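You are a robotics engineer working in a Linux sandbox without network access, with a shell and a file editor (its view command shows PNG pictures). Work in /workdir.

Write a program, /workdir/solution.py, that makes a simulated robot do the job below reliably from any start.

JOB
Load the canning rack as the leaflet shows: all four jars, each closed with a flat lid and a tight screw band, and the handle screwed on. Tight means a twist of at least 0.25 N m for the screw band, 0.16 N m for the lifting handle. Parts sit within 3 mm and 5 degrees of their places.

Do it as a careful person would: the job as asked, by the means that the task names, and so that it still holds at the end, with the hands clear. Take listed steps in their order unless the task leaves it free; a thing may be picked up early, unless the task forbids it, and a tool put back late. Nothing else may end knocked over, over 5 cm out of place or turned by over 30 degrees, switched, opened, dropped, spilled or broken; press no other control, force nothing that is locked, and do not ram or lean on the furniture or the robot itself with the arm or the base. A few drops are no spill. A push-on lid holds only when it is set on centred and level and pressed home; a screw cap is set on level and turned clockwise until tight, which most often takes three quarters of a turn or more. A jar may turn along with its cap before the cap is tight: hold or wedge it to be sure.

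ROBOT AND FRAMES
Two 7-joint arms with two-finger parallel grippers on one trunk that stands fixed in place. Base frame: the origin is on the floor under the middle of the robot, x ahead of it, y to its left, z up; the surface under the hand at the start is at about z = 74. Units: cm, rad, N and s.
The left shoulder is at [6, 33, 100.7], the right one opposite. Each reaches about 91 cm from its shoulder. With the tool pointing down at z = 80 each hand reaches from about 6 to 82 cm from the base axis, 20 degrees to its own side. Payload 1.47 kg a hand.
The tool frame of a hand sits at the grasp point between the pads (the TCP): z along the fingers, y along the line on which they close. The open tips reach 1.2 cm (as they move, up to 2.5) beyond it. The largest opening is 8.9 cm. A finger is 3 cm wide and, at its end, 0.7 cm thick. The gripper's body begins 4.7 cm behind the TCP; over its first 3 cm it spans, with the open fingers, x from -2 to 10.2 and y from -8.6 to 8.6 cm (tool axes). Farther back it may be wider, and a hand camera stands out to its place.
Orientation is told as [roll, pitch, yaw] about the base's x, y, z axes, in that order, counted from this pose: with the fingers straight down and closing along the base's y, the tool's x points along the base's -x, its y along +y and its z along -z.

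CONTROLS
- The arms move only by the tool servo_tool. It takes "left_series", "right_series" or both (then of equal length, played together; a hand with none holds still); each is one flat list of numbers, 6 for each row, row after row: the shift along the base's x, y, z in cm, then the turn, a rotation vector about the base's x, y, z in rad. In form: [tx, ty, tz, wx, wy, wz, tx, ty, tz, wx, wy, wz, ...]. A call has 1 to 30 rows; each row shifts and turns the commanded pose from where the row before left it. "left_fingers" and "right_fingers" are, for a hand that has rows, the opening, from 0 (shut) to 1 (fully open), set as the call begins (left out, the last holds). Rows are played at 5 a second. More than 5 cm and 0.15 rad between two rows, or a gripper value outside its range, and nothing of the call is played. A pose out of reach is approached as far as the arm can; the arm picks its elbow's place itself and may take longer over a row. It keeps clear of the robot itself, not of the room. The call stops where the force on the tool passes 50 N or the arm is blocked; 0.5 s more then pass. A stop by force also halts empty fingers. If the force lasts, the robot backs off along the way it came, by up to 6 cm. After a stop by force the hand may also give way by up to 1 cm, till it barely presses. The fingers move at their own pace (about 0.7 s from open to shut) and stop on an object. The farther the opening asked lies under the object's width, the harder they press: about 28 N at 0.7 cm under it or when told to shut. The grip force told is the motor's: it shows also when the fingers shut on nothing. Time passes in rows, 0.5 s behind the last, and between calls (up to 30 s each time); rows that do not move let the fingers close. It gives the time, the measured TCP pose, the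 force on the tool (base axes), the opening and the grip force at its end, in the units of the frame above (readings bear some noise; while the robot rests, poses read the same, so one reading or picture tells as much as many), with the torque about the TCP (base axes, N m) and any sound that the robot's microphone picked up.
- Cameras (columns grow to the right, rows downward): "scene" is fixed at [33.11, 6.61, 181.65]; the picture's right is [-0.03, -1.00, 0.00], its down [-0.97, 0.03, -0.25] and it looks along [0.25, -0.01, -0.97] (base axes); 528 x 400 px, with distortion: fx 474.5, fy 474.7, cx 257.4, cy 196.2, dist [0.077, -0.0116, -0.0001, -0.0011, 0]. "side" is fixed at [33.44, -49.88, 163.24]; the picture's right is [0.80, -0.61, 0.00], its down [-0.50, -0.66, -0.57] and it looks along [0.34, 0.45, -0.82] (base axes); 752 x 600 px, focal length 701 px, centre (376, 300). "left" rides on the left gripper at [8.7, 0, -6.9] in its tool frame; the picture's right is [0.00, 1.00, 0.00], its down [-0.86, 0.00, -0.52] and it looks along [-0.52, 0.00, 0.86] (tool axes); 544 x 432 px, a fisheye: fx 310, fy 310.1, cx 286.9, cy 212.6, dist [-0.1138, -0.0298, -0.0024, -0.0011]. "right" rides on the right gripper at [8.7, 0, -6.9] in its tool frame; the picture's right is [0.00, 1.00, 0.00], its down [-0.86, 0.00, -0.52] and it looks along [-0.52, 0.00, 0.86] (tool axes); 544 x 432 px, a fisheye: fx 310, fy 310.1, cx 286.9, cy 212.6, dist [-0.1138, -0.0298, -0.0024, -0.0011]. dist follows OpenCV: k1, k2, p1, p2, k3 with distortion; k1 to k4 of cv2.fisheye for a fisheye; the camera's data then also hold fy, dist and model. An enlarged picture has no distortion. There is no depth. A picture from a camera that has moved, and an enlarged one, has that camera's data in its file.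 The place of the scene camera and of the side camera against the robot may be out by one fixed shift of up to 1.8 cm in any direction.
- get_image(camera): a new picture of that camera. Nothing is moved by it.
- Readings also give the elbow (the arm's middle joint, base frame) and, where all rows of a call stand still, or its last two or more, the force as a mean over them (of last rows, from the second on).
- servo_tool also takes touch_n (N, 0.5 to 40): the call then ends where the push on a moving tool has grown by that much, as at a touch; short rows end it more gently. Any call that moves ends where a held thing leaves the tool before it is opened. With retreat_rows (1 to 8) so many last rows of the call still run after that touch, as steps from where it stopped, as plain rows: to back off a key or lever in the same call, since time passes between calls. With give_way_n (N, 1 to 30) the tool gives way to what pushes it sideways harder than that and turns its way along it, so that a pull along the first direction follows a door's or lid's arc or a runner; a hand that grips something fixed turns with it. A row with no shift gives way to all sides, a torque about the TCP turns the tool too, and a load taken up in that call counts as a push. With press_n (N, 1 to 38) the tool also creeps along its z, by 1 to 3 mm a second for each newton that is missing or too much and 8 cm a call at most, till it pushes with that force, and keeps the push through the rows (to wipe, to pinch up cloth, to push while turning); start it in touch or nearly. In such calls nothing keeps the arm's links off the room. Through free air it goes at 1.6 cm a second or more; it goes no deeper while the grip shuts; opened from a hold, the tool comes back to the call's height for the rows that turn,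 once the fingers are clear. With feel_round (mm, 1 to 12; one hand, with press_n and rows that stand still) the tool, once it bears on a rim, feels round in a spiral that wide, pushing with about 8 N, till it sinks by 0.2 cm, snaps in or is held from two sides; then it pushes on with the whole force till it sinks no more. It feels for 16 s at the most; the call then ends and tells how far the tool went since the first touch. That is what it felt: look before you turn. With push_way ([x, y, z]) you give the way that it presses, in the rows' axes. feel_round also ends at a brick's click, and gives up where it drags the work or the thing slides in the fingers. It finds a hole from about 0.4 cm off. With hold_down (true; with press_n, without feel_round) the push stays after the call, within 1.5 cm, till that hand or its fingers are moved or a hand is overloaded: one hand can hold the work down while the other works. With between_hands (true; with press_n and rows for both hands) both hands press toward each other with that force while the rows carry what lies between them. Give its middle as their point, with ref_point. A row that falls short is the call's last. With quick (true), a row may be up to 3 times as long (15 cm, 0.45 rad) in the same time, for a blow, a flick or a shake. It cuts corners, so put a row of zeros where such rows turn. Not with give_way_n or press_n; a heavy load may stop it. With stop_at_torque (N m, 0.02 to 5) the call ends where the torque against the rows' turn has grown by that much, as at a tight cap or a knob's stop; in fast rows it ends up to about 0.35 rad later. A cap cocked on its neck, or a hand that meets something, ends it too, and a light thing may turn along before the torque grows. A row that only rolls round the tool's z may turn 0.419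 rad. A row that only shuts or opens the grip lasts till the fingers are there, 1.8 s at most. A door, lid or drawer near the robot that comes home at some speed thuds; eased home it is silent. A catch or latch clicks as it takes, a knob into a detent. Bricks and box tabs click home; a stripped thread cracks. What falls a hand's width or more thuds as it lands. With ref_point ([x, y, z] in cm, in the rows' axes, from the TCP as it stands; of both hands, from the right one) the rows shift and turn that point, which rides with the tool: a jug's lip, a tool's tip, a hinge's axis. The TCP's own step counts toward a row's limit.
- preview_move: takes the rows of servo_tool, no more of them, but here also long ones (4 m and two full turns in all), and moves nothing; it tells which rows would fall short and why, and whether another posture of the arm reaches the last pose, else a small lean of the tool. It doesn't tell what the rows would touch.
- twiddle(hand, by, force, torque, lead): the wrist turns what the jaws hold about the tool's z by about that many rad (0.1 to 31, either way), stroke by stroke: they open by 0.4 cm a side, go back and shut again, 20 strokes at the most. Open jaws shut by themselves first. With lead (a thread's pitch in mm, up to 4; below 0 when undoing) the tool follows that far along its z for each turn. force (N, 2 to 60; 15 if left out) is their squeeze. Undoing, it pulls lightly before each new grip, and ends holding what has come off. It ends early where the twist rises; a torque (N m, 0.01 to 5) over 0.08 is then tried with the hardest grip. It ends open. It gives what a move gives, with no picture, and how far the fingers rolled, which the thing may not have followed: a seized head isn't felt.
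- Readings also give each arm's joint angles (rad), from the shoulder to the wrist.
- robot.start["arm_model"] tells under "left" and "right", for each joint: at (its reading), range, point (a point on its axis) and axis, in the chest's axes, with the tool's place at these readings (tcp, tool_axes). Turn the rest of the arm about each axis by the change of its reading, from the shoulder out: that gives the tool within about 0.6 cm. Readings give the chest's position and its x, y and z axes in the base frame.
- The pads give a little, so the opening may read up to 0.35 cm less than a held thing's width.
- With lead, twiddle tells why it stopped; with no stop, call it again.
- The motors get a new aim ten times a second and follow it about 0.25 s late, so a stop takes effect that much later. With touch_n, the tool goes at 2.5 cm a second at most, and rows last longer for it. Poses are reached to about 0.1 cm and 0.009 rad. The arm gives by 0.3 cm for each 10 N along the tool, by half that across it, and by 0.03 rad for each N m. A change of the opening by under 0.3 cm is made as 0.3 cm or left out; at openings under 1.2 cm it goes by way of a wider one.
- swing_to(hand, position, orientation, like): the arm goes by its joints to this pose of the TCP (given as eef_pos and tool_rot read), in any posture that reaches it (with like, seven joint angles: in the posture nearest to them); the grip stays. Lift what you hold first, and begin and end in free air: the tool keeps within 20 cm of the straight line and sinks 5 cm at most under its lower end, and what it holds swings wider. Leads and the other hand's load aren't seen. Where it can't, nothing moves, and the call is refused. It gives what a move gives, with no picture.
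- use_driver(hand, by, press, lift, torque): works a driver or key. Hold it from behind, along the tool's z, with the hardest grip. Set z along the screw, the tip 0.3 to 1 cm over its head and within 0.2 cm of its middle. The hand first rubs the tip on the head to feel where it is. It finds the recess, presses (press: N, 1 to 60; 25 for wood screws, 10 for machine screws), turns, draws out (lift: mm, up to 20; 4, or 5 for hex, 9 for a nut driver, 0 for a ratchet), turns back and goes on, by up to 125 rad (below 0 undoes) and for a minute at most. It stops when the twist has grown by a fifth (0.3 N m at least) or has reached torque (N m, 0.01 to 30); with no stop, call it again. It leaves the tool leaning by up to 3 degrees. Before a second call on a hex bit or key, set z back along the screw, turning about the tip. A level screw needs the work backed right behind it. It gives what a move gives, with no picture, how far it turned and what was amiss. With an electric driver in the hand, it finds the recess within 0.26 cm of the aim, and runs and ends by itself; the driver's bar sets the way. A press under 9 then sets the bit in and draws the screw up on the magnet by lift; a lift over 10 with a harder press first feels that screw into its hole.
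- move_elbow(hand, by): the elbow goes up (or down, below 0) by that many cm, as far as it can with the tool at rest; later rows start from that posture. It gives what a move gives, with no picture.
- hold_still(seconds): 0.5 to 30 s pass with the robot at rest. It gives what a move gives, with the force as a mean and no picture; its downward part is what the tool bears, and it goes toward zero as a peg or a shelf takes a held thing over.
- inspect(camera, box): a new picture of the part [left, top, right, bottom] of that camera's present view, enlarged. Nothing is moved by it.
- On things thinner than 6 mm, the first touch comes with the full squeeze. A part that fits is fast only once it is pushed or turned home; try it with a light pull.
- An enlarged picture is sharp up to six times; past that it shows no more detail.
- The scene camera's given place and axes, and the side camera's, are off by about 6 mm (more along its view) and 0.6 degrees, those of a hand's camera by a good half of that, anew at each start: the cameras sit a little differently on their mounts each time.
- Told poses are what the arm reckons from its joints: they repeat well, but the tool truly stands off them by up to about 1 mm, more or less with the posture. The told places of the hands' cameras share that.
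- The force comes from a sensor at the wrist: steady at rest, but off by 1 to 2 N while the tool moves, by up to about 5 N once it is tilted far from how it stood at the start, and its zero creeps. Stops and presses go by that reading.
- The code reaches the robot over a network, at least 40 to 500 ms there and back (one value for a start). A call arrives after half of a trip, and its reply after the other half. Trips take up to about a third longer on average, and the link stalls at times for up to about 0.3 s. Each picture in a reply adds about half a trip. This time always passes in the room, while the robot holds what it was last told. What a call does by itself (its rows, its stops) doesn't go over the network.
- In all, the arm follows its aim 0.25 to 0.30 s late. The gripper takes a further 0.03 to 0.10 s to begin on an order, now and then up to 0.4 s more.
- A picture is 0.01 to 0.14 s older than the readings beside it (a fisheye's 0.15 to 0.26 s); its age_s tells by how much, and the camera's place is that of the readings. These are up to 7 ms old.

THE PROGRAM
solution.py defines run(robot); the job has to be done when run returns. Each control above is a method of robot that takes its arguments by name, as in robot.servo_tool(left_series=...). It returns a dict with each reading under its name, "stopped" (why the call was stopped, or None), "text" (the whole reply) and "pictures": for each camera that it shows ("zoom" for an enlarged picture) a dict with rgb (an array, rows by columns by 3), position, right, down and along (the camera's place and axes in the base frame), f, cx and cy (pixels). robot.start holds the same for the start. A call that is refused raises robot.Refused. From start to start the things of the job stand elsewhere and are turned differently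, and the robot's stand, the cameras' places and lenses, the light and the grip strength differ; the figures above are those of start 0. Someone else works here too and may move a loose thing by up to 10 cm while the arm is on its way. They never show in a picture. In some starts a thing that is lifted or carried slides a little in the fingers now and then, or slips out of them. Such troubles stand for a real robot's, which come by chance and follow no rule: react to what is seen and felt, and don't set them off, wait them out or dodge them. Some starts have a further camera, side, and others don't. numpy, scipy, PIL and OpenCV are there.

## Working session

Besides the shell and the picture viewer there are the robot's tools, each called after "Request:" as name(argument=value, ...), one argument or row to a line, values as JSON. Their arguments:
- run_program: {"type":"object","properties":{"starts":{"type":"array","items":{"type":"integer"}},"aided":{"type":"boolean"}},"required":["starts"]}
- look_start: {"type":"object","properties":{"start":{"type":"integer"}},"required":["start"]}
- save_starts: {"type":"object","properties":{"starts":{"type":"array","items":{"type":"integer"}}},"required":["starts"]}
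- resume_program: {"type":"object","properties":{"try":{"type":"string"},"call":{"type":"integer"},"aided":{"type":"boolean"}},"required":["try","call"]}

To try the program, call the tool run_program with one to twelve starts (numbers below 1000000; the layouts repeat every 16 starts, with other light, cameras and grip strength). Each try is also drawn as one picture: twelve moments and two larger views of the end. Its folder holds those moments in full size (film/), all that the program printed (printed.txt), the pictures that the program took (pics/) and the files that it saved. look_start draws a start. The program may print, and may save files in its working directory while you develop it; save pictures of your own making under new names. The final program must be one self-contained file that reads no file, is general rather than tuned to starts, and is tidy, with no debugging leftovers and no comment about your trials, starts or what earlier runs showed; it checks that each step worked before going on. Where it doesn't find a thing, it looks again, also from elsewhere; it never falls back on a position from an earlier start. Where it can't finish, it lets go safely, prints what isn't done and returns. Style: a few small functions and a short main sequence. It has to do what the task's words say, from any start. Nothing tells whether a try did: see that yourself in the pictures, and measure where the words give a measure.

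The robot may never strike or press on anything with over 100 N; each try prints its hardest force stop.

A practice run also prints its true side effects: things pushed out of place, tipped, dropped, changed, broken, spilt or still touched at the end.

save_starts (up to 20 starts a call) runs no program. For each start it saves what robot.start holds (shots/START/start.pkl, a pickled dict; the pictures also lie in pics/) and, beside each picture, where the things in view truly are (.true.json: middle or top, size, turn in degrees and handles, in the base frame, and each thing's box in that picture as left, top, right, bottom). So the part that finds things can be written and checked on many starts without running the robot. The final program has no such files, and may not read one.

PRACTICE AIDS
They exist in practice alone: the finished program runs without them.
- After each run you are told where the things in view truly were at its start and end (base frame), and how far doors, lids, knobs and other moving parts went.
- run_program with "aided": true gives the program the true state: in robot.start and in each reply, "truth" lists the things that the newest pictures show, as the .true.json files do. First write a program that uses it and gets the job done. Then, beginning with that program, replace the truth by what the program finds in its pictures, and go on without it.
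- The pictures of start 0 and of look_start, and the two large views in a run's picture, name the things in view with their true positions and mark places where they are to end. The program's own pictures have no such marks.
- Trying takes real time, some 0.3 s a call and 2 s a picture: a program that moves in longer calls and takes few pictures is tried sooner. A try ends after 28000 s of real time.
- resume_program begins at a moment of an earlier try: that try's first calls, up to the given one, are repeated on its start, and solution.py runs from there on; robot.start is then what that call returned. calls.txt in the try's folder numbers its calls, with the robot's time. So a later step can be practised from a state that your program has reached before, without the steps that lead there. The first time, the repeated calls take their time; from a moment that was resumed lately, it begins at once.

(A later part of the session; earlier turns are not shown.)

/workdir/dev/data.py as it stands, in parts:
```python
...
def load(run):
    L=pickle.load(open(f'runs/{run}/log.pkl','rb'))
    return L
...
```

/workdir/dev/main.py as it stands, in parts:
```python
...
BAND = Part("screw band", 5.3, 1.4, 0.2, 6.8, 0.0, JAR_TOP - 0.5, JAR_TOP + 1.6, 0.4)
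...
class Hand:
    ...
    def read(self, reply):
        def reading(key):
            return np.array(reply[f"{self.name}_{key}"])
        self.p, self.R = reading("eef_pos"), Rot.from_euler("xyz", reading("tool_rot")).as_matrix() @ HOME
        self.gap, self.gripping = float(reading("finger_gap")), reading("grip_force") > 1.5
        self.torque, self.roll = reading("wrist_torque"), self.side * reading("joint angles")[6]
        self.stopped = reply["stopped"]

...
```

```bash
cd /workdir; sed -n 247,375p runs/039_start83/trace.txt | cut -c1-200; python3 dev/twists.py '039_*'
```

```text
>> 134 tighten  BAND 3
      . 135 servo r [] [63.19 -3.88 98.9 ] [ 0.    0.45 -2.67] F [ 0.4 -0.1 -0.3] T [0.04 0.05 0.03] 6.89 0.2 
      . 136 swing r [] [ 42.07 -48.01 106.04] [-0.    0.45  2.84] F [ 0.6  0.1 -0.4] T [-0.02  0.05 -0.02] 6.89 0.1 
      . 137 servo l ['left_fingers'] [69.34 -2.22 87.52] [-0.01  0.45 -2.39] F [ 0.5 -0.3  0.4] T [0.04 0.05 0.06] 6.75 0.0 
      pic 38 138 left
  = 138 find_rack   -> True err [0.11 0.03] 0.7
  = 138 find   BAND [72.86  1.14 81.  ] -> [72.9   1.03 81.  ] err [ 0.1   0.03 -0.  ]
      . 139 servo l [] [72.9   0.99 85.5 ] [-0.    0.45 -2.39] F [ 0.3 -0.4  0.5] T [0.03 0.05 0.04] 6.75 0.1 
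      . 140 servo l ['touch_n'] [72.93  1.1  83.31] [ 0.01  0.45 -2.38] F [ 0.3 -0.6  0.7] T [0.04 0.06 0.06] 6.75 0.1 
      . 141 servo l ['left_fingers'] [72.93  1.08 83.34] [ 0.01  0.45 -2.38] F [ 0.5 -0.6  0.7] T [0.04 0.07 0.07] 5.32 24.4 
  = 141 grip  left BAND [72.9   1.03 80.45] 0.754 -> True 
      . 142 servo l ['press_n', 'give_way_n', 'stop_at_torque'] [72.81  0.92 83.17] [-0.    0.46  1.5 ] F [-2.7  0.7  8.7] T [-0.1   0.15  0.05] 5.29 24.5 
      . 143 servo l ['left_fingers'] [72.85  1.05 85.43] [0.   0.46 1.5 ] F [-0.1  0.7 -0.5] T [-0.13 -0.03  0.02] 6.61 0.1 
      . 144 servo l ['left_fingers'] [69.41 -2.14 87.43] [ 0.    0.44 -2.39] F [ 0.5 -0.3  0.7] T [0.02 0.07 0.05] 6.61 0.0 
      pic 39 145 left
  = 145 find_rack   -> True err [0.13 0.04] 0.3
  = 145 find   BAND [72.86  1.12 81.  ] -> [72.96  1.15 81.  ] err [0.06 0.05 0.1 ]
      . 146 servo l [] [72.97  1.17 85.54] [-0.    0.45 -2.39] F [ 0.5 -0.4  0.5] T [0.03 0.07 0.05] 6.61 0.1 
      . 147 servo l ['touch_n'] [72.95  1.12 83.27] [-0.01  0.46 -2.38] F [ 0.4 -0.6  0.7] T [0.04 0.07 0.07] 6.61 0.1 
      . 148 servo l ['left_fingers'] [72.94  1.1  83.32] [-0.    0.46 -2.38] F [ 0.  -0.2  0.6] T [0.02 0.03 0.06] 5.32 24.4 
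  = 148 grip  left BAND [72.96  1.15 80.45] 0.755 -> True 
      . 149 servo l ['press_n', 'give_way_n', 'stop_at_torque'] [72.78  1.01 83.1 ] [-0.01  0.47  1.5 ] F [-0.4 -0.4  8.8] T [-0.1   0.07  0.04] 5.29 24.1 
      . 150 servo l ['left_fingers'] [72.77  1.11 85.17] [0.   0.46 1.5 ] F [-0.2  1.  -0.5] T [-0.17 -0.04  0.02] 6.61 0.1 
      . 151 servo l ['left_fingers'] [69.36 -2.05 87.63] [ 0.    0.46 -2.39] F [ 0.4 -0.3  0.4] T [0.02 0.06 0.05] 6.64 0.1 
      pic 40 152 left
  = 152 find_rack   -> True err [0.13 0.05] 0.3
  = 152 find   BAND [72.85  1.12 81.  ] -> [72.91  1.17 81.  ] err [ 0.11 -0.03  0.3 ]
      . 153 servo l [] [72.91  1.18 85.44] [-0.    0.44 -2.38] F [ 0.6 -0.7  0.8] T [0.06 0.07 0.09] 6.64 0.0 
      . 154 servo l ['touch_n'] [72.94  1.2  83.31] [ 0.    0.45 -2.39] F [0.8 0.1 0.7] T [-0.01  0.1   0.07] 6.64 0.0 
      . 155 servo l ['left_fingers'] [72.9   1.15 83.26] [-0.    0.46 -2.39] F [ 0.2 -0.3  0.6] T [0.01 0.06 0.06] 5.32 24.8 
  = 155 grip  left BAND [72.91  1.17 80.45] 0.755 -> True 
      . 156 servo l ['press_n', 'give_way_n', 'stop_at_torque'] [72.82  1.   83.01] [0.   0.46 1.49] F [-2.1  0.4  8.8] T [-0.21 -0.01  0.03] 5.29 24.1 
      . 157 servo l ['left_fingers'] [72.72  1.2  85.11] [0.01 0.46 1.5 ] F [ 0.1  0.9 -0.5] T [-0.15  0.    0.  ] 6.61 0.0 
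      . 158 servo l ['left_fingers'] [69.38 -2.24 87.56] [-0.    0.45 -2.39] F [ 0.6 -0.3  0.3] T [0.04 0.07 0.05] 6.89 0.0 
      pic 41 159 left
  = 159 find_rack   -> True err [0.13 0.01] 0.3
  = 159 find   BAND [72.86  1.09 81.  ] -> [72.99  1.12 81.  ] err [0.09 0.02 0.4 ]
      . 160 servo l [] [72.96  1.16 85.49] [-0.    0.45 -2.39] F [ 0.3 -0.3  0.4] T [0.03 0.04 0.04] 6.89 0.1 
      . 161 servo l ['touch_n'] [72.93  1.07 83.26] [-0.    0.45 -2.39] F [ 0.4 -0.4  0.6] T [0.03 0.06 0.05] 6.89 0.1 
      . 162 servo l ['left_fingers'] [72.94  1.08 83.3 ] [-0.    0.45 -2.39] F [-0.1 -0.2  0.5] T [0.02 0.03 0.05] 5.32 24.7 
  = 162 grip  left BAND [72.99  1.12 80.45] 0.755 -> True 
      . 163 servo l ['press_n', 'give_way_n', 'stop_at_torque'] [72.84  1.02 83.08] [-0.01  0.46  1.5 ] F [-1.5  0.4  8.5] T [-0.23 -0.05  0.09] 5.24 24.0 
      . 164 servo l ['left_fingers'] [72.71  1.11 85.22] [0.   0.45 1.5 ] F [-0.1  1.1 -0.5] T [-0.18 -0.03  0.01] 6.61 0.1 
      . 165 servo l ['left_fingers'] [72.95  1.19 89.55] [-0.31  0.46  2.65] F [0.2 0.  0.6] T [-0.01  0.04  0.01] 6.89 0.0 
      . 166 servo l [] [72.94  1.19 89.53] [-0.31  0.46  2.65] F [ 0.4 -0.1  0.7] T [0.   0.08 0.03] 6.89 0.1 
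      . 167 servo l ['left_fingers'] [68.13  2.02 87.51] [-0.01  0.45  2.95] F [0.1 0.3 0.4] T [-0.03  0.01 -0.01] 6.89 0.0 
      pic 42 168 left
  = 168 find_rack   -> True err [ 0.05 -0.04] 0.3
  = 168 find   BAND [72.78  1.04 81.  ] -> [72.89  1.09 81.  ] err [-0.01 -0.01  0.5 ]
      . 169 servo l [] [72.88  1.04 85.39] [0.   0.44 2.95] F [0.1 0.1 0.3] T [-0.01  0.01  0.  ] 6.89 0.1 
      . 170 servo l ['touch_n'] [72.9   1.1  83.32] [0.   0.45 2.95] F [0.2 0.1 0.4] T [-0.01  0.05  0.  ] 6.89 0.0 
      . 171 servo l ['left_fingers'] [72.9   1.1  83.33] [0.   0.45 2.95] F [0.2 0.1 0.4] T [0.   0.05 0.  ] 5.32 24.7 
  = 171 grip  left BAND [72.89  1.09 80.45] -0.195 -> True 
      . 172 servo l ['press_n', 'ref_point'] [72.22 -0.69 83.6 ] [-0.31  0.51  2.81] F [1.  2.1 8.5] T [0.02 0.12 0.  ] 5.35 24.8 
      . 173 servo l ['press_n'] [72.08 -0.82 83.57] [-0.33  0.5   2.73] F [1.3 2.1 9. ] T [0.07 0.07 0.03] 5.35 25.1 
      . 174 servo l ['press_n'] [72.12 -0.89 83.55] [-0.34  0.47  2.66] F [0.2 1.8 9.2] T [0.04 0.1  0.12] 5.32 25.1 
      . 175 servo l ['press_n'] [72.09 -0.95 83.56] [-0.35  0.46  2.59] F [0.6 2.1 8.4] T [0.04 0.06 0.15] 5.32 24.6 
      . 176 servo l ['press_n'] [72.09 -0.97 83.49] [-0.35  0.43  2.52] F [0.2 2.4 8.7] T [-0.05  0.06  0.23] 5.35 25.0 
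      . 177 servo l ['press_n'] [72.02 -0.9  83.38] [-0.36  0.41  2.46] F [0.1 2.7 9.1] T [-0.06  0.07  0.2 ] 5.35 25.4 
      . 178 servo l ['press_n'] [72.03 -0.96 83.3 ] [-0.36  0.38  2.39] F [0.6 2.5 7.7] T [0.02 0.03 0.11] 5.35 24.7 
      . 179 servo l ['press_n'] [72.04 -1.05 83.2 ] [-0.35  0.36  2.33] F [0.5 2.3 8. ] T [0.13 0.04 0.07] 5.29 23.1 
      . 180 servo l ['press_n'] [72.06 -1.13 83.18] [-0.34  0.34  2.26] F [1.7 1.3 8.8] T [ 0.09 -0.06  0.19] 5.24 23.3 
      . 181 servo l ['press_n', 'ref_point'] [72.82  0.9  82.83] [-0.01  0.46  2.39] F [0.5 1.2 4.3] T [-0.08 -0.06 -0.01] 5.24 23.2 
      . 182 servo l ['left_fingers'] [72.76  0.99 85.36] [-0.    0.45  2.39] F [0.3 0.7 0. ] T [-0.09  0.02 -0.05] 6.61 0.0 
  = 182 twist  left BAND 3 0.360 0.280 -> 0.202 
      . 183 servo l ['left_fingers'] [69.21 -2.33 87.51] [ 0.    0.45 -2.39] F [ 0.5 -0.3  0.5] T [0.03 0.09 0.05] 6.89 0.0 
      pic 43 184 left
  = 184 find_rack   -> True err [ 0.13 -0.  ] 0.3
  = 184 find   BAND [72.85  1.07 81.  ] -> [72.9   0.96 81.  ] err [ 0.1  -0.04  0.5 ]
      . 185 servo l [] [72.92  0.91 85.48] [ 0.    0.45 -2.39] F [ 0.6 -0.3  0.5] T [0.01 0.09 0.05] 6.89 0.1 
      . 186 servo l ['touch_n'] [72.86  1.05 83.32] [ 0.    0.45 -2.39] F [ 0.5 -0.4  0.4] T [0.03 0.08 0.05] 6.89 0.1 
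      . 187 servo l ['left_fingers'] [72.84  1.04 83.32] [ 0.    0.45 -2.39] F [ 0.3 -0.2  0.3] T [0.01 0.07 0.04] 5.32 25.0 
  = 187 grip  left BAND [72.9   0.96 80.45] 0.754 -> True 
      . 188 servo l ['press_n', 'give_way_n', 'stop_at_torque'] [72.83  0.95 83.15] [-0.01  0.47  1.5 ] F [-0.7  0.9  9.1] T [-0.15  0.16  0.04] 5.29 23.6 
      . 189 servo l ['left_fingers'] [72.7   1.05 85.28] [0.   0.46 1.5 ] F [-0.1  0.8 -0.9] T [-0.15 -0.02  0.  ] 6.61 0.0 
      . 190 servo l ['left_fingers'] [69.27 -2.22 87.59] [-0.    0.45 -2.39] F [ 0.5 -0.3  0.4] T [0.03 0.08 0.04] 6.92 0.2 
      pic 44 191 left
  = 191 find_rack   -> True err [0.15 0.07] 0.3
  = 191 find   BAND [72.88  1.14 81.  ] -> [72.98  1.16 81.  ] err [0.08 0.06 0.5 ]
      . 192 servo l [] [73.04  1.17 85.36] [-0.    0.45 -2.39] F [ 0.2 -0.3  0.3] T [0.01 0.03 0.03] 6.92 0.0 
      . 193 servo l ['touch_n'] [72.96  1.16 83.37] [ 0.    0.45 -2.39] F [ 0.3 -0.3  0.4] T [0.03 0.04 0.03] 6.92 0.0 
      . 194 servo l ['left_fingers'] [72.95  1.15 83.37] [ 0.    0.45 -2.39] F [ 0.1 -0.2  0.5] T [0.03 0.03 0.04] 5.29 24.8 
  = 194 grip  left BAND [72.98  1.16 80.45] 0.755 -> True 
      . 195 servo l ['press_n', 'give_way_n', 'stop_at_torque'] [72.8   0.97 83.31] [-0.    0.47  1.5 ] F [-2.5 -0.7  9.8] T [-0.1   0.04  0.06] 5.24 25.4 
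      . 196 servo l ['left_fingers'] [72.75  1.22 85.51] [0.   0.46 1.5 ] F [ 0.4  0.8 -0.9] T [-0.17  0.06 -0.03] 6.61 0.0 
      . 197 servo l ['left_fingers'] [69.33 -2.25 87.47] [ 0.    0.45 -2.39] F [ 0.6 -0.4  0.4] T [0.03 0.1  0.05] 6.89 0.0 
      pic 45 198 left
  = 198 find_rack   -> True err [0.12 0.01] 0.2
  = 198 find   BAND [72.84  1.09 81.  ] -> [72.94  1.12 81.  ] err [0.14 0.02 0.5 ]
      . 199 servo l [] [72.91  1.14 85.41] [-0.    0.44 -2.39] F [ 0.5 -0.5  0.2] T [0.05 0.07 0.04] 6.92 0.1 
      . 200 servo l ['touch_n'] [72.91  1.09 83.35] [ 0.    0.45 -2.38] F [ 0.4 -0.5  0.5] T [0.03 0.07 0.04] 6.89 0.1 
      . 201 servo l ['left_fingers'] [72.9   1.1  83.34] [ 0.    0.46 -2.38] F [ 0.  -0.2  0.4] T [0.02 0.02 0.03] 5.29 24.9 
  = 201 grip  left BAND [72.94  1.12 80.45] 0.755 -> True 
      . 202 servo l ['press_n', 'give_way_n', 'stop_at_torque'] [72.8   1.07 83.26] [-0.01  0.47  1.5 ] F [-1.2  0.4  8. ] T [-0.25 -0.01  0.06] 5.24 24.4 
      . 203 servo l ['left_fingers'] [72.69  1.14 85.42] [0.   0.46 1.5 ] F [-0.3  0.7 -0.8] T [-0.16 -0.03  0.01] 6.61 0.1 
      . 204 servo l ['left_fingers'] [69.29 -2.25 87.53] [ 0.    0.46 -2.39] F [ 0.6 -0.1  0.4] T [0.   0.09 0.03] 6.92 0.0 
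      pic 46 205 left
  = 205 find_rack   -> True err [0.1  0.01] 0.2
  = 205 find   BAND [72.82  1.08 81.  ] -> [72.9   1.12 81.  ] err [-0.    0.02  0.5 ]
      . 206 servo l [] [72.89  1.13 85.42] [-0.01  0.45 -2.39] F [ 0.4 -0.4  0.3] T [0.04 0.07 0.04] 6.89 0.0 
      . 207 servo l ['touch_n'] [72.85  1.14 83.37] [-0.    0.44 -2.38] F [ 0.4 -0.4  0.6] T [0.03 0.06 0.03] 6.92 0.2 
      . 208 servo l ['left_fingers'] [72.82  1.15 83.39] [ 0.    0.45 -2.38] F [ 0.6 -0.4  0.5] T [0.03 0.08 0.04] 5.29 24.9 
  = 208 grip  left BAND [72.9   1.12 80.45] 0.755 -> True 
      . 209 servo l ['press_n', 'give_way_n', 'stop_at_torque'] [72.83  1.02 83.29] [-0.    0.47  1.5 ] F [-2.2  0.7  8.8] T [-0.24  0.02  0.04] 5.24 24.1 
      . 210 servo l ['left_fingers'] [72.67  1.18 85.47] [0.   0.46 1.5 ] F [-0.2  0.7 -0.4] T [-0.15 -0.03  0.01] 6.61 0.0 
      . 211 servo l ['left_fingers'] [72.85  1.04 89.56] [-0.31  0.46  2.66] F [ 0.3 -0.2  0.8] T [0.   0.09 0.01] 6.92 0.1 
      . 212 servo l [] [72.84  1.06 89.52] [-0.31  0.46  2.66] F [ 0.3 -0.1  0.5] T [0.01 0.06 0.01] 6.92 0.1 
      . 213 servo l ['left_fingers'] [68.03  2.05 87.51] [-0.    0.45  2.95] F [0.2 0.  0.2] T [ 0.    0.04 -0.01] 6.89 0.1 
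      pic 47 214 left
  = 214 find_rack   -> True err [ 0.13 -0.02] 0.3
  = 214 find   BAND [72.85  1.05 81.  ] -> [72.94  1.1  81.  ] err [0.04 0.   0.5 ]
      . 215 servo l [] [72.92  1.12 85.4 ] [-0.    0.45  2.94] F [0.2 0.  0.5] T [ 0.    0.04 -0.01] 6.92 0.2 
      . 216 servo l ['touch_n'] [72.93  1.11 83.3 ] [0.   0.45 2.94] F [0.1 0.1 0.6] T [-0.01  0.05 -0.01] 6.89 0.0 
      . 217 servo l ['left_fingers'] [72.95  1.1  83.37] [-0.    0.45  2.95] F [-0.2 -0.3  0.3] T [0.06 0.02 0.01] 5.32 24.3 
  = 217 grip  left BAND [72.94  1.1  80.45] -0.196 -> True 
      . 218 servo l ['press_n', 'ref_point'] [72.38 -0.58 83.55] [-0.31  0.51  2.81] F [0.9 4.1 8.4] T [-0.06  0.14  0.06] 5.35 24.9 
      . 219 servo l ['press_n'] [72.36 -0.7  83.55] [-0.33  0.49  2.74] F [1.6 2.8 9.2] T [-0.02  0.09  0.08] 5.35 24.6 
      . 220 servo l ['press_n'] [72.17 -0.89 83.5 ] [-0.34  0.47  2.66] F [1.5 1.6 8. ] T [0.11 0.04 0.03] 5.32 25.1 
      . 221 servo l ['press_n'] [72.19 -0.98 83.49] [-0.35  0.45  2.59] F [0.8 1.9 9.2] T [0.05 0.08 0.09] 5.32 24.9 
      . 222 servo l ['press_n'] [72.14 -1.03 83.44] [-0.35  0.43  2.53] F [1.1 1.3 8.3] T [-0.07 -0.01  0.24] 5.35 24.6 
      . 223 servo l ['press_n'] [72.1  -1.02 83.33] [-0.36  0.4   2.46] F [1.7 2.3 8.6] T [-0.01  0.05  0.19] 5.35 24.4 
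      . 224 servo l ['press_n'] [72.09 -0.98 83.25] [-0.35  0.38  2.4 ] F [0.3 1.7 8.1] T [-0.04  0.06  0.21] 5.35 24.9 
      . 225 servo l ['press_n'] [72.13 -1.01 83.15] [-0.35  0.35  2.33] F [-0.7  3.3  8.3] T [-0.01  0.09  0.12] 5.32 23.4 
      . 226 servo l ['press_n'] [72.11 -1.13 83.11] [-0.34  0.34  2.26] F [1.3 0.5 8.5] T [ 0.11 -0.05  0.13] 5.24 23.6 
      . 227 servo l ['press_n', 'ref_point'] [72.94  0.91 82.79] [0.   0.46 2.39] F [-1.   0.8  5.5] T [-0.11 -0.09 -0.01] 5.24 23.6 
      . 228 servo l ['left_fingers'] [72.8   0.94 85.29] [0.   0.45 2.39] F [ 0.1  0.1 -0.4] T [-0.04 -0.01 -0.02] 6.61 0.1 
  = 228 twist  left BAND 3 0.360 0.280 -> 0.249 
      . 229 servo l ['left_fingers'] [69.27 -2.29 87.51] [-0.    0.45 -2.39] F [ 0.4 -0.2  0.3] T [0.01 0.07 0.03] 6.89 0.1 
      pic 48 230 left
start64 l 2 rel  -97 g28 hand -24 band -13 jar  -7 rack  0 dz-0.15 0.398 -2 0 9 15 15 17 40
start64 l 3 rel  -11 g28 hand -32 band -20 jar -15 rack -4 dz-0.50 0.228 0 15 17 13 15 20 23 18 4
start64 l 3 rel  -14 g28 hand -28 band -15 jar -13 rack -4 dz-0.21 0.406 1 14 28 23 20 29 35 41
start64 l 1 rel  155 g28 hand -32 band -28 jar -22 rack -5 dz-0.23 0.320 2 20 18 32 28 30 24 -0 1
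start64 l 1 rel  148 g27 hand -32 band -27 jar -26 rack -4 dz-0.10 0.357 -5 2 10 36 31 26 26 13 -6
start64 l 0 rel   54 g28 hand -32 band -28 jar -21 rack -2 dz-0.19 0.332 -4 20 24 30 28 8 4 6 33
start69 r 3 rel  -64 g28 hand -24 band -18 jar -12 rack -7 dz-0.22 0.361 7 12 25 27 32 36 36
start69 r 2 rel -163 g28 hand -28 band -22 jar -14 rack  0 dz 0.01 0.366 -8 1 8 12 16 27 34 37
start69 r 0 rel   13 g28 hand -32 band -27 jar -12 rack  0 dz-0.13 0.100 -8 0 2 4 10 6 6 8 9
start69 r 0 rel   12 g28 hand -28 band -28 jar -24 rack -1 dz-0.24 0.414 6 27 32 14 2 7 26 41
start69 r 1 rel   99 g27 hand -24 band -17 jar  -9 rack  0 dz-0.10 0.489 -2 4 12 10 27 31 49
start70 l 3 rel   -5 g29 hand -32 band -36 jar -20 rack  0 dz-0.35 0.308 1 0 0 11 5 1 2 21 31
start70 l 3 rel   -6 g28 hand -32 band -27 jar -25 rack -5 dz-0.36 0.360 -1 15 23 28 36 30 22 1 4
start70 r 2 rel -156 g28 hand -32 band -18 jar -13 rack  0 dz-0.25 0.265 -5 -5 5 14 26 26 13 24 14
start70 r 2 rel -155 g28 hand -32 band -27 jar -25 rack -2 dz-0.13 0.316 -6 6 26 32 24 26 11 -10 2
start70 l 0 rel   68 g28 hand -24 band -18 jar -11 rack  0 dz-0.26 0.483 -6 3 4 12 22 34 48
start70 l 1 rel  160 g28 hand -32 band -32 jar -24 rack -4 dz-0.10 0.355 6 12 24 36 32 28 20 3 3
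start80 l 2 rel  -94 g28 hand -28 band -23 jar -16 rack  0 dz-0.04 0.375 3 4 7 -1 5 19 31 38
start80 l 3 rel  -11 g28 hand -32 band -28 jar  -2 rack  0 dz-0.04 0.161 -2 1 1 3 -0 5 5 12 16
start80 l 3 rel  -12 g27 hand -24 band -28 jar -25 rack -4 dz-0.28 0.387 -5 11 1 4 35 33 39
start80 l 1 rel  166 g28 hand -32 band -25 jar -20 rack -3 dz-0.37 0.368 -8 14 19 21 16 5 9 33 37
start80 l 0 rel   66 g28 hand -32 band -28 jar -23 rack  0 dz-0.35 0.307 -4 15 21 21 8 6 10 24 31
start80 l 0 rel   66 g28 hand -12 band  -5 jar  -5 rack  0 dz-0.26 0.374 -1 12 28 37
start81 r 2 rel -146 g27 hand -24 band -18 jar -12 rack  0 dz-0.10 0.362 -3 3 4 1 6 25 36
start81 r 3 rel  -54 g28 hand -32 band -27 jar -16 rack -4 dz-0.49 0.207 4 7 10 17 20 21 21 3 5
start81 r 3 rel  -58 g28 hand -16 band -12 jar -11 rack -1 dz-0.10 0.393 -3 1 5 17 39
start81 r 1 rel  109 g28 hand -28 band -15 jar  -8 rack -6 dz-0.31 0.376 -4 12 29 32 32 30 32 37
start81 r 0 rel   18 g28 hand -12 band -12 jar   1 rack  0 dz-0.12 0.380 1 8 18 38
start82 r 3 rel  -74 g28 hand -32 band -28 jar -16 rack -1 dz 0.04 0.349 -4 1 7 8 10 26 35 26 22
start82 r 2 rel -169 g28 hand -16 band -11 jar  -5 rack -1 dz-0.20 0.363 0 16 22 29 36
start82 l 0 rel   56 g28 hand -32 band -36 jar -23 rack  0 dz-0.33 0.292 -0 3 8 14 3 1 7 6 29
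start82 l 0 rel   55 g28 hand -12 band  -5 jar  -4 rack -1 dz-0.29 0.382 0 18 30 38
start82 l 1 rel  149 g27 hand -32 band -19 jar -13 rack -1 dz-0.70 0.262 3 14 20 20 10 13 26 19 5
start82 l 1 rel  146 g28 hand -32 band -31 jar -29 rack -2 dz-0.31 0.355 5 28 35 26 18 -0 1 13 34
start83 l 3 rel  -14 g25 hand -32 band -16 jar -11 rack  0 dz-0.50 0.202 -4 -1 8 11 20 17 9 3 18
start83 l 3 rel  -14 g24 hand -32 band -16 jar -16 rack  0 dz-0.58 0.249 4 6 1 6 25 18 20 10 13
start83 l 3 rel  -15 g25 hand -32 band -16 jar -16 rack  0 dz-0.57 0.264 11 12 4 3 23 26 15 19 24
start83 l 3 rel  -14 g25 hand -32 band -16 jar -16 rack  0 dz-0.62 0.225 7 10 2 1 12 22 17 5 21
start83 l 3 rel  -14 g25 hand -32 band -17 jar -17 rack  0 dz-0.60 0.232 7 16 2 2 17 23 13 15 18
start83 l 3 rel  -14 g25 hand -32 band -16 jar -16 rack -2 dz-0.65 0.213 11 16 14 11 11 21 13 -0 4
start83 l 3 rel  -16 g24 hand -32 band  -9 jar  -9 rack -4 dz-0.91 0.260 13 23 14 11 14 17 21 22 26
start83 l 3 rel  -20 g24 hand -32 band  -8 jar  -7 rack -3 dz-0.95 0.320 8 16 17 7 12 25 32 30 24
start83 l 2 rel -110 g25 hand -24 band -18 jar -11 rack  0 dz-0.36 0.387 -8 6 1 2 6 21 39
start83 l 0 rel   59 g24 hand -32 band -21 jar -14 rack -1 dz-0.54 0.319 -3 3 7 14 22 32 29 27 32
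start83 l 0 rel   58 g24 hand -32 band  -3 jar  -4 rack -1 dz-0.80 0.310 -1 27 31 28 23 16 8 23 25
start83 l 0 rel   56 g25 hand -32 band  -4 jar  -3 rack -1 dz-0.78 0.356 12 28 34 36 25 19 10 29 20
start83 l 1 rel  144 g25 hand -32 band -26 jar -20 rack -4 dz-0.47 0.298 -3 11 18 15 1 9 26 28 30
start83 l 1 rel  140 g25 hand -32 band  -7 jar  -6 rack -4 dz-0.74 0.311 6 21 31 30 26 26 21 13 16
start83 l 1 rel  135 g25 hand -32 band -20 jar -19 rack -4 dz-0.56 0.360 -4 8 13 36 29 29 26 16 23
start87 r 3 rel  -74 g26 hand -20 band -17 jar  -9 rack  0 dz-0.28 0.395 1 4 8 15 15 40
start87 l 2 rel -110 g26 hand -24 band -21 jar -14 rack  0 dz-0.26 0.371 -4 3 18 1 -2 12 37
start87 l 0 rel   59 g26 hand -32 band -15 jar  -9 rack  0 dz-0.51 0.428 -5 9 17 32 28 23 18 35 43
start87 l 1 rel  149 g26 hand -28 band -23 jar -16 rack -2 dz-0.47 0.386 -7 8 16 14 2 6 31 39
start88 r 2 rel -149 g21 hand -32 band  -4 jar   2 rack  1 dz-0.89 0.336 10 19 29 25 25 17 22 11 34
start88 r 3 rel  -56 g21 hand -32 band -18 jar -13 rack  0 dz-0.62 0.281 2 8 16 28 26 22 20 17 21
start88 r 3 rel  -57 g21 hand -32 band -18 jar -16 rack -1 dz-0.80 0.316 7 3 5 31 26 31 25 23 18
start88 r 1 rel  113 g21 hand -32 band  -9 jar  -5 rack -4 dz-0.79 0.266 -5 13 21 25 26 22 20 26 18
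start88 r 1 rel  107 g21 hand -32 band -11 jar -10 rack -1 dz-0.82 0.256 -8 3 5 19 24 25 26 22 20
start88 r 1 rel  106 g21 hand -32 band -11 jar -11 rack  0 dz-0.89 0.340 -5 3 5 11 27 34 24 23 23
start88 r 0 rel   17 g21 hand -32 band  -9 jar   2 rack  0 dz-0.88 0.311 -2 7 15 22 31 27 24 23 21
start88 r 0 rel   18 g21 hand -32 band  -6 jar  -6 rack  0 dz-0.78 0.314 -8 3 16 24 31 24 23 25 22
start90 l 3 rel  -46 g28 hand -32 band -19 jar -12 rack -2 dz-0.64 0.355 -0 6 14 17 6 29 36 33 31
start90 l 2 rel -140 g28 hand -20 band -16 jar  -7 rack -1 dz-0.19 0.407 -3 5 8 22 32 41
start90 l 0 rel   35 g28 hand -20 band -12 jar  -6 rack  0 dz-0.39 0.384 6 11 26 36 32 38
start90 l 1 rel  120 g28 hand -32 band -28 jar  -3 rack  0 dz-0.22 0.064 0 5 6 5 7 5 5 5 5
start90 l 1 rel  119 g28 hand -20 band -12 jar  -8 rack -4 dz-0.28 0.409 -1 14 18 28 33 41
start92 r 2 rel -135 g28 hand -20 band -17 jar -11 rack -1 dz-0.14 0.379 -4 4 12 21 32 38Traceback (most recent call last):
  File "/workdir/dev/twists.py", line 17, in <module>
    z=X[a['n']-2]['T']; tw=[]
      ~^^^^^^^^^^
KeyError: 222
```

```bash
cd /workdir; cat > dev/rel.py <<'EOF'
import sys,pickle,re,glob,numpy as np
W=lambda a:(a+180)%360-180
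for d in sorted(sum([glob.glob(f'runs/{a}') for a in sys.argv[1:]],[])):
    try: L=[p for p in pickle.load(open(f'{d}/log.pkl','rb')) if p['truth']]
    except Exception: continue
    T=open(f'{d}/trace.txt').read().split('\n')
    cur=None
    for i,l in enumerate(T):
        m=re.match(r'>> (\d+) tighten  BAND (\d)',l)
        if m: cur=dict(n0=int(m.group(1)),cup=m.group(2),tw=[],pos=None,g=None)
        if cur is None: continue
        m=re.match(r'  = (\d+) grip  \w+ BAND \[(.*?)\]',l)
        if m: cur['pos']=np.array(m.group(2).split(),float); cur['g']=T[i-1].split()[-1]
        m=re.match(r'  = (\d+) twist  (\w+) BAND (\d) .*-> (\S+)',l)
        if m: cur['tw'].append((int(m.group(1)),float(m.group(4))))
        m=re.match(r'  = (\d+) tighten  BAND',l)
        if m:
            n1=int(m.group(1)); seq=[]
            for p in L:
                if cur['n0']<=p['n']<=n1:
                    def near(name):
                        c=[t for t in p['truth'] if t['name']==name and np.hypot(*(np.array(t['centre'][:2])-cur['pos'][:2]))<3.5]
                        return c[0] if c else None
                    b,j=near('screw band'),near('canning jar')
                    if b and j: seq.append((p['n'],b['yaw']-j['yaw'],b['centre'][2]))
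            if seq:
                r0=seq[0][1]; out=[]; tot=0; prev=r0; ev=list(cur['tw'])
                for n,r,z in seq[1:]:
                    st=(prev-r+20)%360-20; tot+=st; prev=r
                    tag=''
                    while ev and ev[0][0]<n: tag=f'({ev.pop(0)[1]:.2f})'
                    if st or tag: out.append(f'{tot:.0f}{tag}')
                print(d[5:],cur['cup'],'g',cur['g'],*out)
            cur=None
EOF
python3 dev/rel.py '039_*' '033_*'; grep -l twiddle dev/*.py
```

```text
033_start65 2 g 27.9 152 308 452 459(0.36)
033_start65 3 g 27.5 114 226 338 450 458(0.28) 459 458 459(0.37)
033_start65 1 g 27.3 154 307 450 458(0.36)
033_start65 0 g 28.1 67 133 200 266 332 396 418(0.02) 452 453 452 453 459(0.30) 460(0.38)
033_start66 3 g 27.5 111 223 332 446 459(0.39)
033_start66 2 g 27.2 156 311 451 457(0.40)
033_start66 0 g 28.3 108 213 324 432 457(0.29) 458 457 459(0.41)
033_start66 1 g 28.0 153 305 451 457(0.42)
033_start67 3 g 27.7 132 263 389 452 456(0.36)
033_start67 2 g 27.7 150 303 451 458(0.36)
033_start67 0 g 27.5 149 303 451 458(0.40)
033_start67 1 g 27.5 157 310 452 459(0.41)
033_start68 3 g 27.8 132 264 394 452 458(0.39)
033_start68 2 g 26.9 154 313 452 459(0.34)
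033_start68 0 g 27.4 112 224 336 448 459(0.38)
033_start68 1 g 27.9 156 313 452 458(0.32)
033_start70 3 g 28.4 109 222 331 442 457(0.23) 458 457 459(0.34)
033_start70 2 g 27.5 156 312 451 457(0.28) 458 457 459(0.47)
033_start70 0 g 27.4 155 310 451 458(0.32)
033_start70 1 g 27.1 151 308 451 457(0.39)
033_start71 3 g 23.9 111 220 330 438 456(0.28) 457 456 457 456 458(0.35)
033_start71 2 g 23.5 158 315 452 458(0.45)
033_start71 0 g 23.5 110 221 332 443 456(0.20) 458(0.34)
033_start71 1 g 23.8 154 303 451 458(0.30) 457 458 459(0.31) 458 458(0.34)
033_start73 2 g 27.9 156 314 452 459(0.43)
033_start73 3 g 28.0 134 266 395 452 457(0.30) 458 457 458 459(0.37)
033_start73 1 g 27.4 154 307 452 459(0.35)
033_start73 0 g 27.7 88 178 264 348 437 459(0.35)
033_start75 3 g 27.7 110 221 332 442 458(0.33)
033_start75 2 g 28.1 156 316 451 458(0.38)
033_start75 0 g 28.2 113 224 335 447 458(0.23) 457 459(0.37)
033_start75 1 g 27.8 156 311 451 457(0.39)
033_start77 3 g 27.5 133 267 400 453 458(0.29) 459 460(0.42)
033_start77 2 g 28.0 159 314 452 459(0.36)
033_start77 0 g 27.6 89 157 225 293 360 428 455(0.15) 454 455 454 455 459(0.33)
033_start77 1 g 27.9 152 303 452 458(0.24) 459 458 458(0.28) 459 459(0.35)
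033_start79 3 g 27.9 91 182 271 360 447 457(0.31) 458 457 458(0.42)
033_start79 2 g 28.1 156 311 452 458(0.41)
033_start79 0 g 27.6 130 262 394 453 458(0.38)
033_start79 1 g 28.3 149 301 446 458(0.32) 458(0.38)
039_start64 2 g 27.7 153 307 451 457(0.40)
039_start64 3 g 27.8 129 241 347 452 457(0.23) 459(0.41)
039_start64 1 g 27.2 154 306 452 458(0.32) 459 460(0.36)
039_start64 0 g 28.0 150 306 452 459(0.33)
039_start69 3 g 27.7 158 315 452 458(0.36)
039_start69 2 g 27.6 155 310 451 459(0.37)
039_start69 0 g 27.6 85 174 263 351 439 454(0.10) 458(0.41)
039_start69 1 g 27.2 151 307 450 458(0.49)
039_start70 3 g 27.5 106 218 329 441 457(0.31) 459(0.36)
039_start70 2 g 28.2 155 309 452 457(0.27) 459(0.32)
039_start70 0 g 28.1 155 309 452 459(0.48)
039_start70 1 g 28.1 152 306 450 458(0.35)
039_start80 2 g 27.9 153 307 452 459(0.38)
039_start80 3 g 27.2 109 219 323 431 457(0.16) 456 457 456 459(0.39)
039_start80 1 g 27.6 157 315 453 458(0.37)
039_start80 0 g 27.6 157 312 453 458(0.31) 459 458 459 459(0.37)
039_start81 2 g 27.4 155 309 452 458(0.36)
039_start81 3 g 27.9 113 226 337 446 457(0.21) 456 457(0.39)
039_start81 1 g 27.6 157 313 452 459(0.38)
039_start81 0 g 27.8 88 176 266 356 444 457(0.38)
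039_start82 3 g 27.7 114 227 338 447 459(0.35)
039_start82 2 g 27.9 157 315 453 459(0.36)
039_start82 0 g 27.6 108 221 332 443 456(0.29) 457 456 457(0.38)
039_start82 1 g 27.9 154 310 452 458(0.26) 460(0.35)
039_start83 3 g 24.2 127 258 386 452 457(0.20) 456 457 457(0.25) 458 457 457(0.26) 458 457 458 458(0.23) 458(0.23) 459 458 458(0.21) 458(0.26) 459 458 459(0.32)
039_start83 2 g 24.7 156 308 451 458(0.39)
039_start83 0 g 25.1 149 304 451 458(0.32) 459 458(0.31) 459 458 459 460(0.36)
039_start83 1 g 24.6 155 309 452 458(0.30) 459(0.31) 458 459 460(0.36)
039_start87 3 g 26.4 113 225 339 450 458(0.40)
039_start87 2 g 25.9 159 317 451 458(0.37)
039_start87 0 g 25.7 134 267 398 452 458(0.43)
039_start87 1 g 25.7 157 313 442 449(0.39)
039_start88 2 g 20.9 158 313 452 458(0.34)
039_start88 3 g 21.3 136 271 403 453 458(0.28) 457 459(0.32)
039_start88 1 g 20.8 155 307 453 457(0.27) 458 457 458(0.26) 458(0.34)
039_start88 0 g 20.7 113 226 338 447 458(0.31) 458(0.31)
039_start90 3 g 28.1 154 308 452 459(0.35)
039_start90 2 g 27.8 153 303 450 459(0.41)
039_start90 0 g 27.8 155 314 453 459(0.38)
039_start90 1 g 28.3 138 275 414 439(0.06) 453 454 458(0.41)
039_start92 2 g 27.5 156 313 452 458(0.38)
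039_start92 3 g 27.5 110 221 332 446 459(0.36)
039_start92 1 g 28.6 155 312 452 458(0.32) 459 458 459(0.30) 460 459 460(0.37)
039_start92 0 g 27.9 105 217 327 435 453(0.15) 454 453 458(0.42)
039_start94 2 g 27.9 159 315 452 459(0.35)
039_start94 3 g 27.6 136 272 405 452 458(0.38)
039_start94 1 g 28.0 155 308 452 459(0.32) 458 459 458 460(0.38)
039_start94 0 g 27.8 153 308 451 458(0.32)
```

```bash
cd /workdir; cat > dev/rackturn.py <<'EOF'
import sys,pickle,re,glob,numpy as np
W=lambda a:(a+180)%360-180
for d in sorted(sum([glob.glob(f'runs/{a}') for a in sys.argv[1:]],[])):
    try: L=[p for p in pickle.load(open(f'{d}/log.pkl','rb')) if p['truth']]
    except Exception: continue
    T=open(f'{d}/trace.txt').read().split('\n')
    Y=[(p['n'],t['yaw'],t['centre']) for p in L for t in p['truth'] if t['name']=='canning rack']
    marks=[(int(m.group(1)),m.group(2)[0]+m.group(3)[0]+m.group(4)) for l in T if (m:=re.match(r'>> (\d+) (tighten|install)  (\w+) (\d)',l))]
    out=[]
    for (n,name),(n2,_) in zip(marks,marks[1:]+[(9999,'')]):
        a=[y for k,y,c in Y if k<=n][-1]; b=[y for k,y,c in Y if k<=n2][-1]
        if abs(W(b-a))>=1: out.append(f'{name}:{W(b-a):.0f}')
    print(d[5:],f'total {W(Y[-1][1]-Y[0][1]):.0f} moved {np.hypot(*(np.array(Y[-1][2])-Y[0][2])[:2]):.1f}',*out)
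EOF
python3 dev/rackturn.py '030_*' '033_*' '039_*'; tail -30 runs/039_start64/trace.txt | cut -c1-190
```

```text
030_start32 total -11 moved 0.6 iJ1:-2 tB3:-1 tB1:-8
030_start33 total -9 moved 0.9 iJ2:-1 tB3:-3 tB1:-4 tH0:-1
030_start35 total -6 moved 0.6 iJ3:1 iJ2:-2 tB2:-1 tB0:-1 tB1:-4 tH0:1
030_start36 total -5 moved 0.4 tB3:-1 tB1:-4
030_start37 total -9 moved 1.2 iJ2:1 iJ1:2 tB3:-2 tB2:-1 tB0:1 tB1:-11 tH0:1
030_start38 total -4 moved 0.4 iJ3:1 iJ2:-1 tB0:-2 tB1:-2 iH0:1 tH0:-1
030_start40 total -3 moved 0.4 iJ2:-2 tB1:-2 tB0:1
030_start42 total -21 moved 1.9 iJ2:-3 tB3:-1 tB1:-17
030_start44 total -11 moved 0.4 iJ2:-1 tB3:-2 tB1:-4 tB0:-4
030_start46 total -21 moved 1.2 iJ1:-2 tB3:-9 tB1:-9 tH0:-1
030_start49 total -18 moved 0.9 iJ3:-1 tB3:-2 tB1:-12 tB0:-2 tH0:-1
030_start58 total -6 moved 0.0 iJ2:-3 tB3:-1 tB1:-2
033_start64 total 30 moved 9.5 iL3:30
033_start65 total -16 moved 1.7 tB3:-9 tB1:-2 tB0:-5
033_start66 total -10 moved 0.5 iJ2:-2 iJ0:-1 tB0:-1 tB1:-6
033_start67 total -1 moved 0.5 iJ3:1 iJ1:-1 tB2:1 tB0:-1 tH0:-1
033_start68 total -8 moved 0.4 tB3:-1 tB1:-6 tH0:-1
033_start69 total 0 moved 0.0
033_start70 total -3 moved 0.4 iJ3:1 tB3:-3 tB1:-1
033_start71 total -16 moved 0.3 iJ2:-3 iJ1:-1 tB3:-2 tB2:-1 tB0:-1 tB1:-7 tH0:-1
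033_start73 total -20 moved 2.5 iJ2:-4 iJ3:-4 tB3:-7 tB1:-5
033_start75 total -5 moved 0.9 iJ3:-1 tB3:-2 tB0:-1 tB1:-1
033_start77 total -12 moved 1.6 tB3:-4 tB1:-8 iH0:1 tH0:-1
033_start79 total -5 moved 0.6 tB3:-2 tB1:-3
039_start64 total -24 moved 0.9 iJ3:-4 tB3:-8 tB1:-10 tB0:-2
039_start69 total -8 moved 1.1 iJ3:1 tB3:-7 tB0:-2
039_start70 total -11 moved 1.0 tB3:-5 tB2:-2 tB1:-4 iH0:1 tH0:-1
039_start80 total -11 moved 2.1 iJ1:-2 tB3:-5 tB1:-3 tB0:-1
039_start81 total -12 moved 0.6 iJ1:-1 tB3:-5 tB1:-6
039_start82 total -8 moved 1.6 tB3:-1 tB2:-1 tB0:-2 tB1:-3 tH0:-1
039_start83 total -25 moved 1.4 tB3:-9 tB0:-4 tB1:-12
039_start87 total -4 moved 0.3 tB0:-1 tB1:-2 tH0:-1
039_start88 total -10 moved 0.9 iJ2:-2 iJ0:-2 tB2:1 tB3:-1 tB1:-5 tB0:-1
039_start90 total -7 moved 0.2 tB3:-2 tB2:-1 tB1:-4
039_start92 total -23 moved 0.5 iJ2:-2 iJ0:-1 tB2:-1 tB3:-6 tB1:-13 tB0:-1 tH0:1
039_start94 total -11 moved 0.2 iJ1:-2 tB1:-7 tB0:-2
  = 536 grip  left HANDLE [70.28  8.62 74.8 ] -0.110 -> True 
      . 537 servo l ['press_n', 'ref_point'] [70.19  8.59 88.05] [-0.    0.45  3.03] F [-7.6  2.   9.4] T [0.05 0.18 0.02] 2.92 28.0 
      . 538 servo l ['press_n'] [70.22  8.6  88.03] [-0.    0.45  2.97] F [-5.2  0.5  8.8] T [0.07 0.12 0.29] 2.92 28.2 
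      . 539 servo l ['press_n'] [70.22  8.61 88.02] [0.   0.46 2.91] F [-3.2 -0.4  7.9] T [0.   0.07 0.35] 2.96 28.5 
      . 540 servo l ['press_n', 'ref_point'] [70.22  8.61 88.03] [0.   0.46 2.91] F [-1.1 -1.6  4.3] T [0.   0.   0.35] 2.96 27.7 
      . 541 servo l ['left_fingers'] [70.12  8.57 90.64] [-0.01  0.45  2.89] F [-0.7 -0.4  0.3] T [ 0.04 -0.06  0.01] 4.25 0.0 
  = 541 twist  left HANDLE 0 0.270 0.000 -> 0.330 
      . 542 servo l ['left_fingers'] [65.86 10.45 92.95] [0.01 0.45 2.78] F [-0.7  0.  -0.2] T [-0.02 -0.09  0.  ] 4.83 0.0 
      pic 93 543 left
  = 543 find_rack   -> True err [0.11 0.07] 0.3
  = 543 find   HANDLE [70.41  8.67 75.35] -> [70.39  8.69 75.35] err [0.09 0.09 0.4 ]
  = 543 tighten  HANDLE 0 -> None 
DONE
      . 544 servo l [] [60.26 12.5  99.04] [0.01 0.45 2.78] F [-0.9 -0.2  0.1] T [ 0.01 -0.11  0.02] 4.83 0.0 
      . 545 swing l [] [ 41.94  47.99 106.01] [ 0.    0.45 -2.84] F [-0.6 -0.3 -0.1] T [ 0.04 -0.08 -0.01] 4.83 0.1 
      pic 94 546 scene
END {'name': 'canning rack', 'centre': [70.3, 8.6, 75.4], 'size': [20.4, 20.4, 2.9], 'yaw': 81.0, 'tilt': 0, 'foot_top_z': [74.0, 76.9]}
END {'name': 'canning jar', 'centre': [74.2, 3.3, 78.2], 'size': [5.6, 5.6, 6.6], 'yaw': 161.0, 'tilt': 0, 'foot_top_z': [74.9, 81.5]}
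END {'name': 'flat lid', 'centre': [66.2, 13.8, 81.5], 'size': [4.5, 4.5, 0.4], 'yaw': 71.0, 'tilt': 0, 'foot_top_z': [81.3, 81.7]}
END {'name': 'canning jar', 'centre': [64.9, 4.6, 78.2], 'size': [5.6, 5.6, 6.6], 'yaw': 78.0, 'tilt': 0, 'foot_top_z': [74.9, 81.5]}
END {'name': 'flat lid', 'centre': [74.1, 3.3, 81.5], 'size': [4.5, 4.5, 0.4], 'yaw': 126.0, 'tilt': 0, 'foot_top_z': [81.3, 81.7]}
END {'name': 'canning jar', 'centre': [75.5, 12.5, 78.2], 'size': [5.6, 5.6, 6.6], 'yaw': 53.0, 'tilt': 0, 'foot_top_z': [74.9, 81.5]}
END {'name': 'flat lid', 'centre': [65.0, 4.6, 81.5], 'size': [4.5, 4.5, 0.4], 'yaw': -136.0, 'tilt': 0, 'foot_top_z': [81.3, 81.7]}
END {'name': 'canning jar', 'centre': [66.2, 13.9, 78.2], 'size': [5.6, 5.6, 6.6], 'yaw': -50.0, 'tilt': 0, 'foot_top_z': [74.9, 81.5]}
END {'name': 'flat lid', 'centre': [75.6, 12.5, 81.5], 'size': [4.5, 4.5, 0.4], 'yaw': -137.0, 'tilt': 0, 'foot_top_z': [81.3, 81.7]}
END {'name': 'screw band', 'centre': [64.9, 4.6, 81.2], 'size': [5.4, 5.4, 1.4], 'yaw': 47.0, 'tilt': 0, 'foot_top_z': [80.5, 81.9]}
END {'name': 'screw band', 'centre': [74.2, 3.3, 81.2], 'size': [5.4, 5.4, 1.4], 'yaw': -59.0, 'tilt': 0, 'foot_top_z': [80.5, 81.9]}
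END {'name': 'screw band', 'centre': [66.2, 13.9, 81.2], 'size': [5.4, 5.4, 1.4], 'yaw': -161.0, 'tilt': 0, 'foot_top_z': [80.5, 81.9]}
END {'name': 'screw band', 'centre': [75.5, 12.5, 81.2], 'size': [5.4, 5.4, 1.4], 'yaw': -111.0, 'tilt': 0, 'foot_top_z': [80.5, 81.9]}
END {'name': 'lifting handle', 'centre': [70.3, 8.6, 81.6], 'size': [3.8, 3.8, 13.3], 'yaw': -142.0, 'tilt': 0, 'foot_top_z': [74.9, 88.2]}
```

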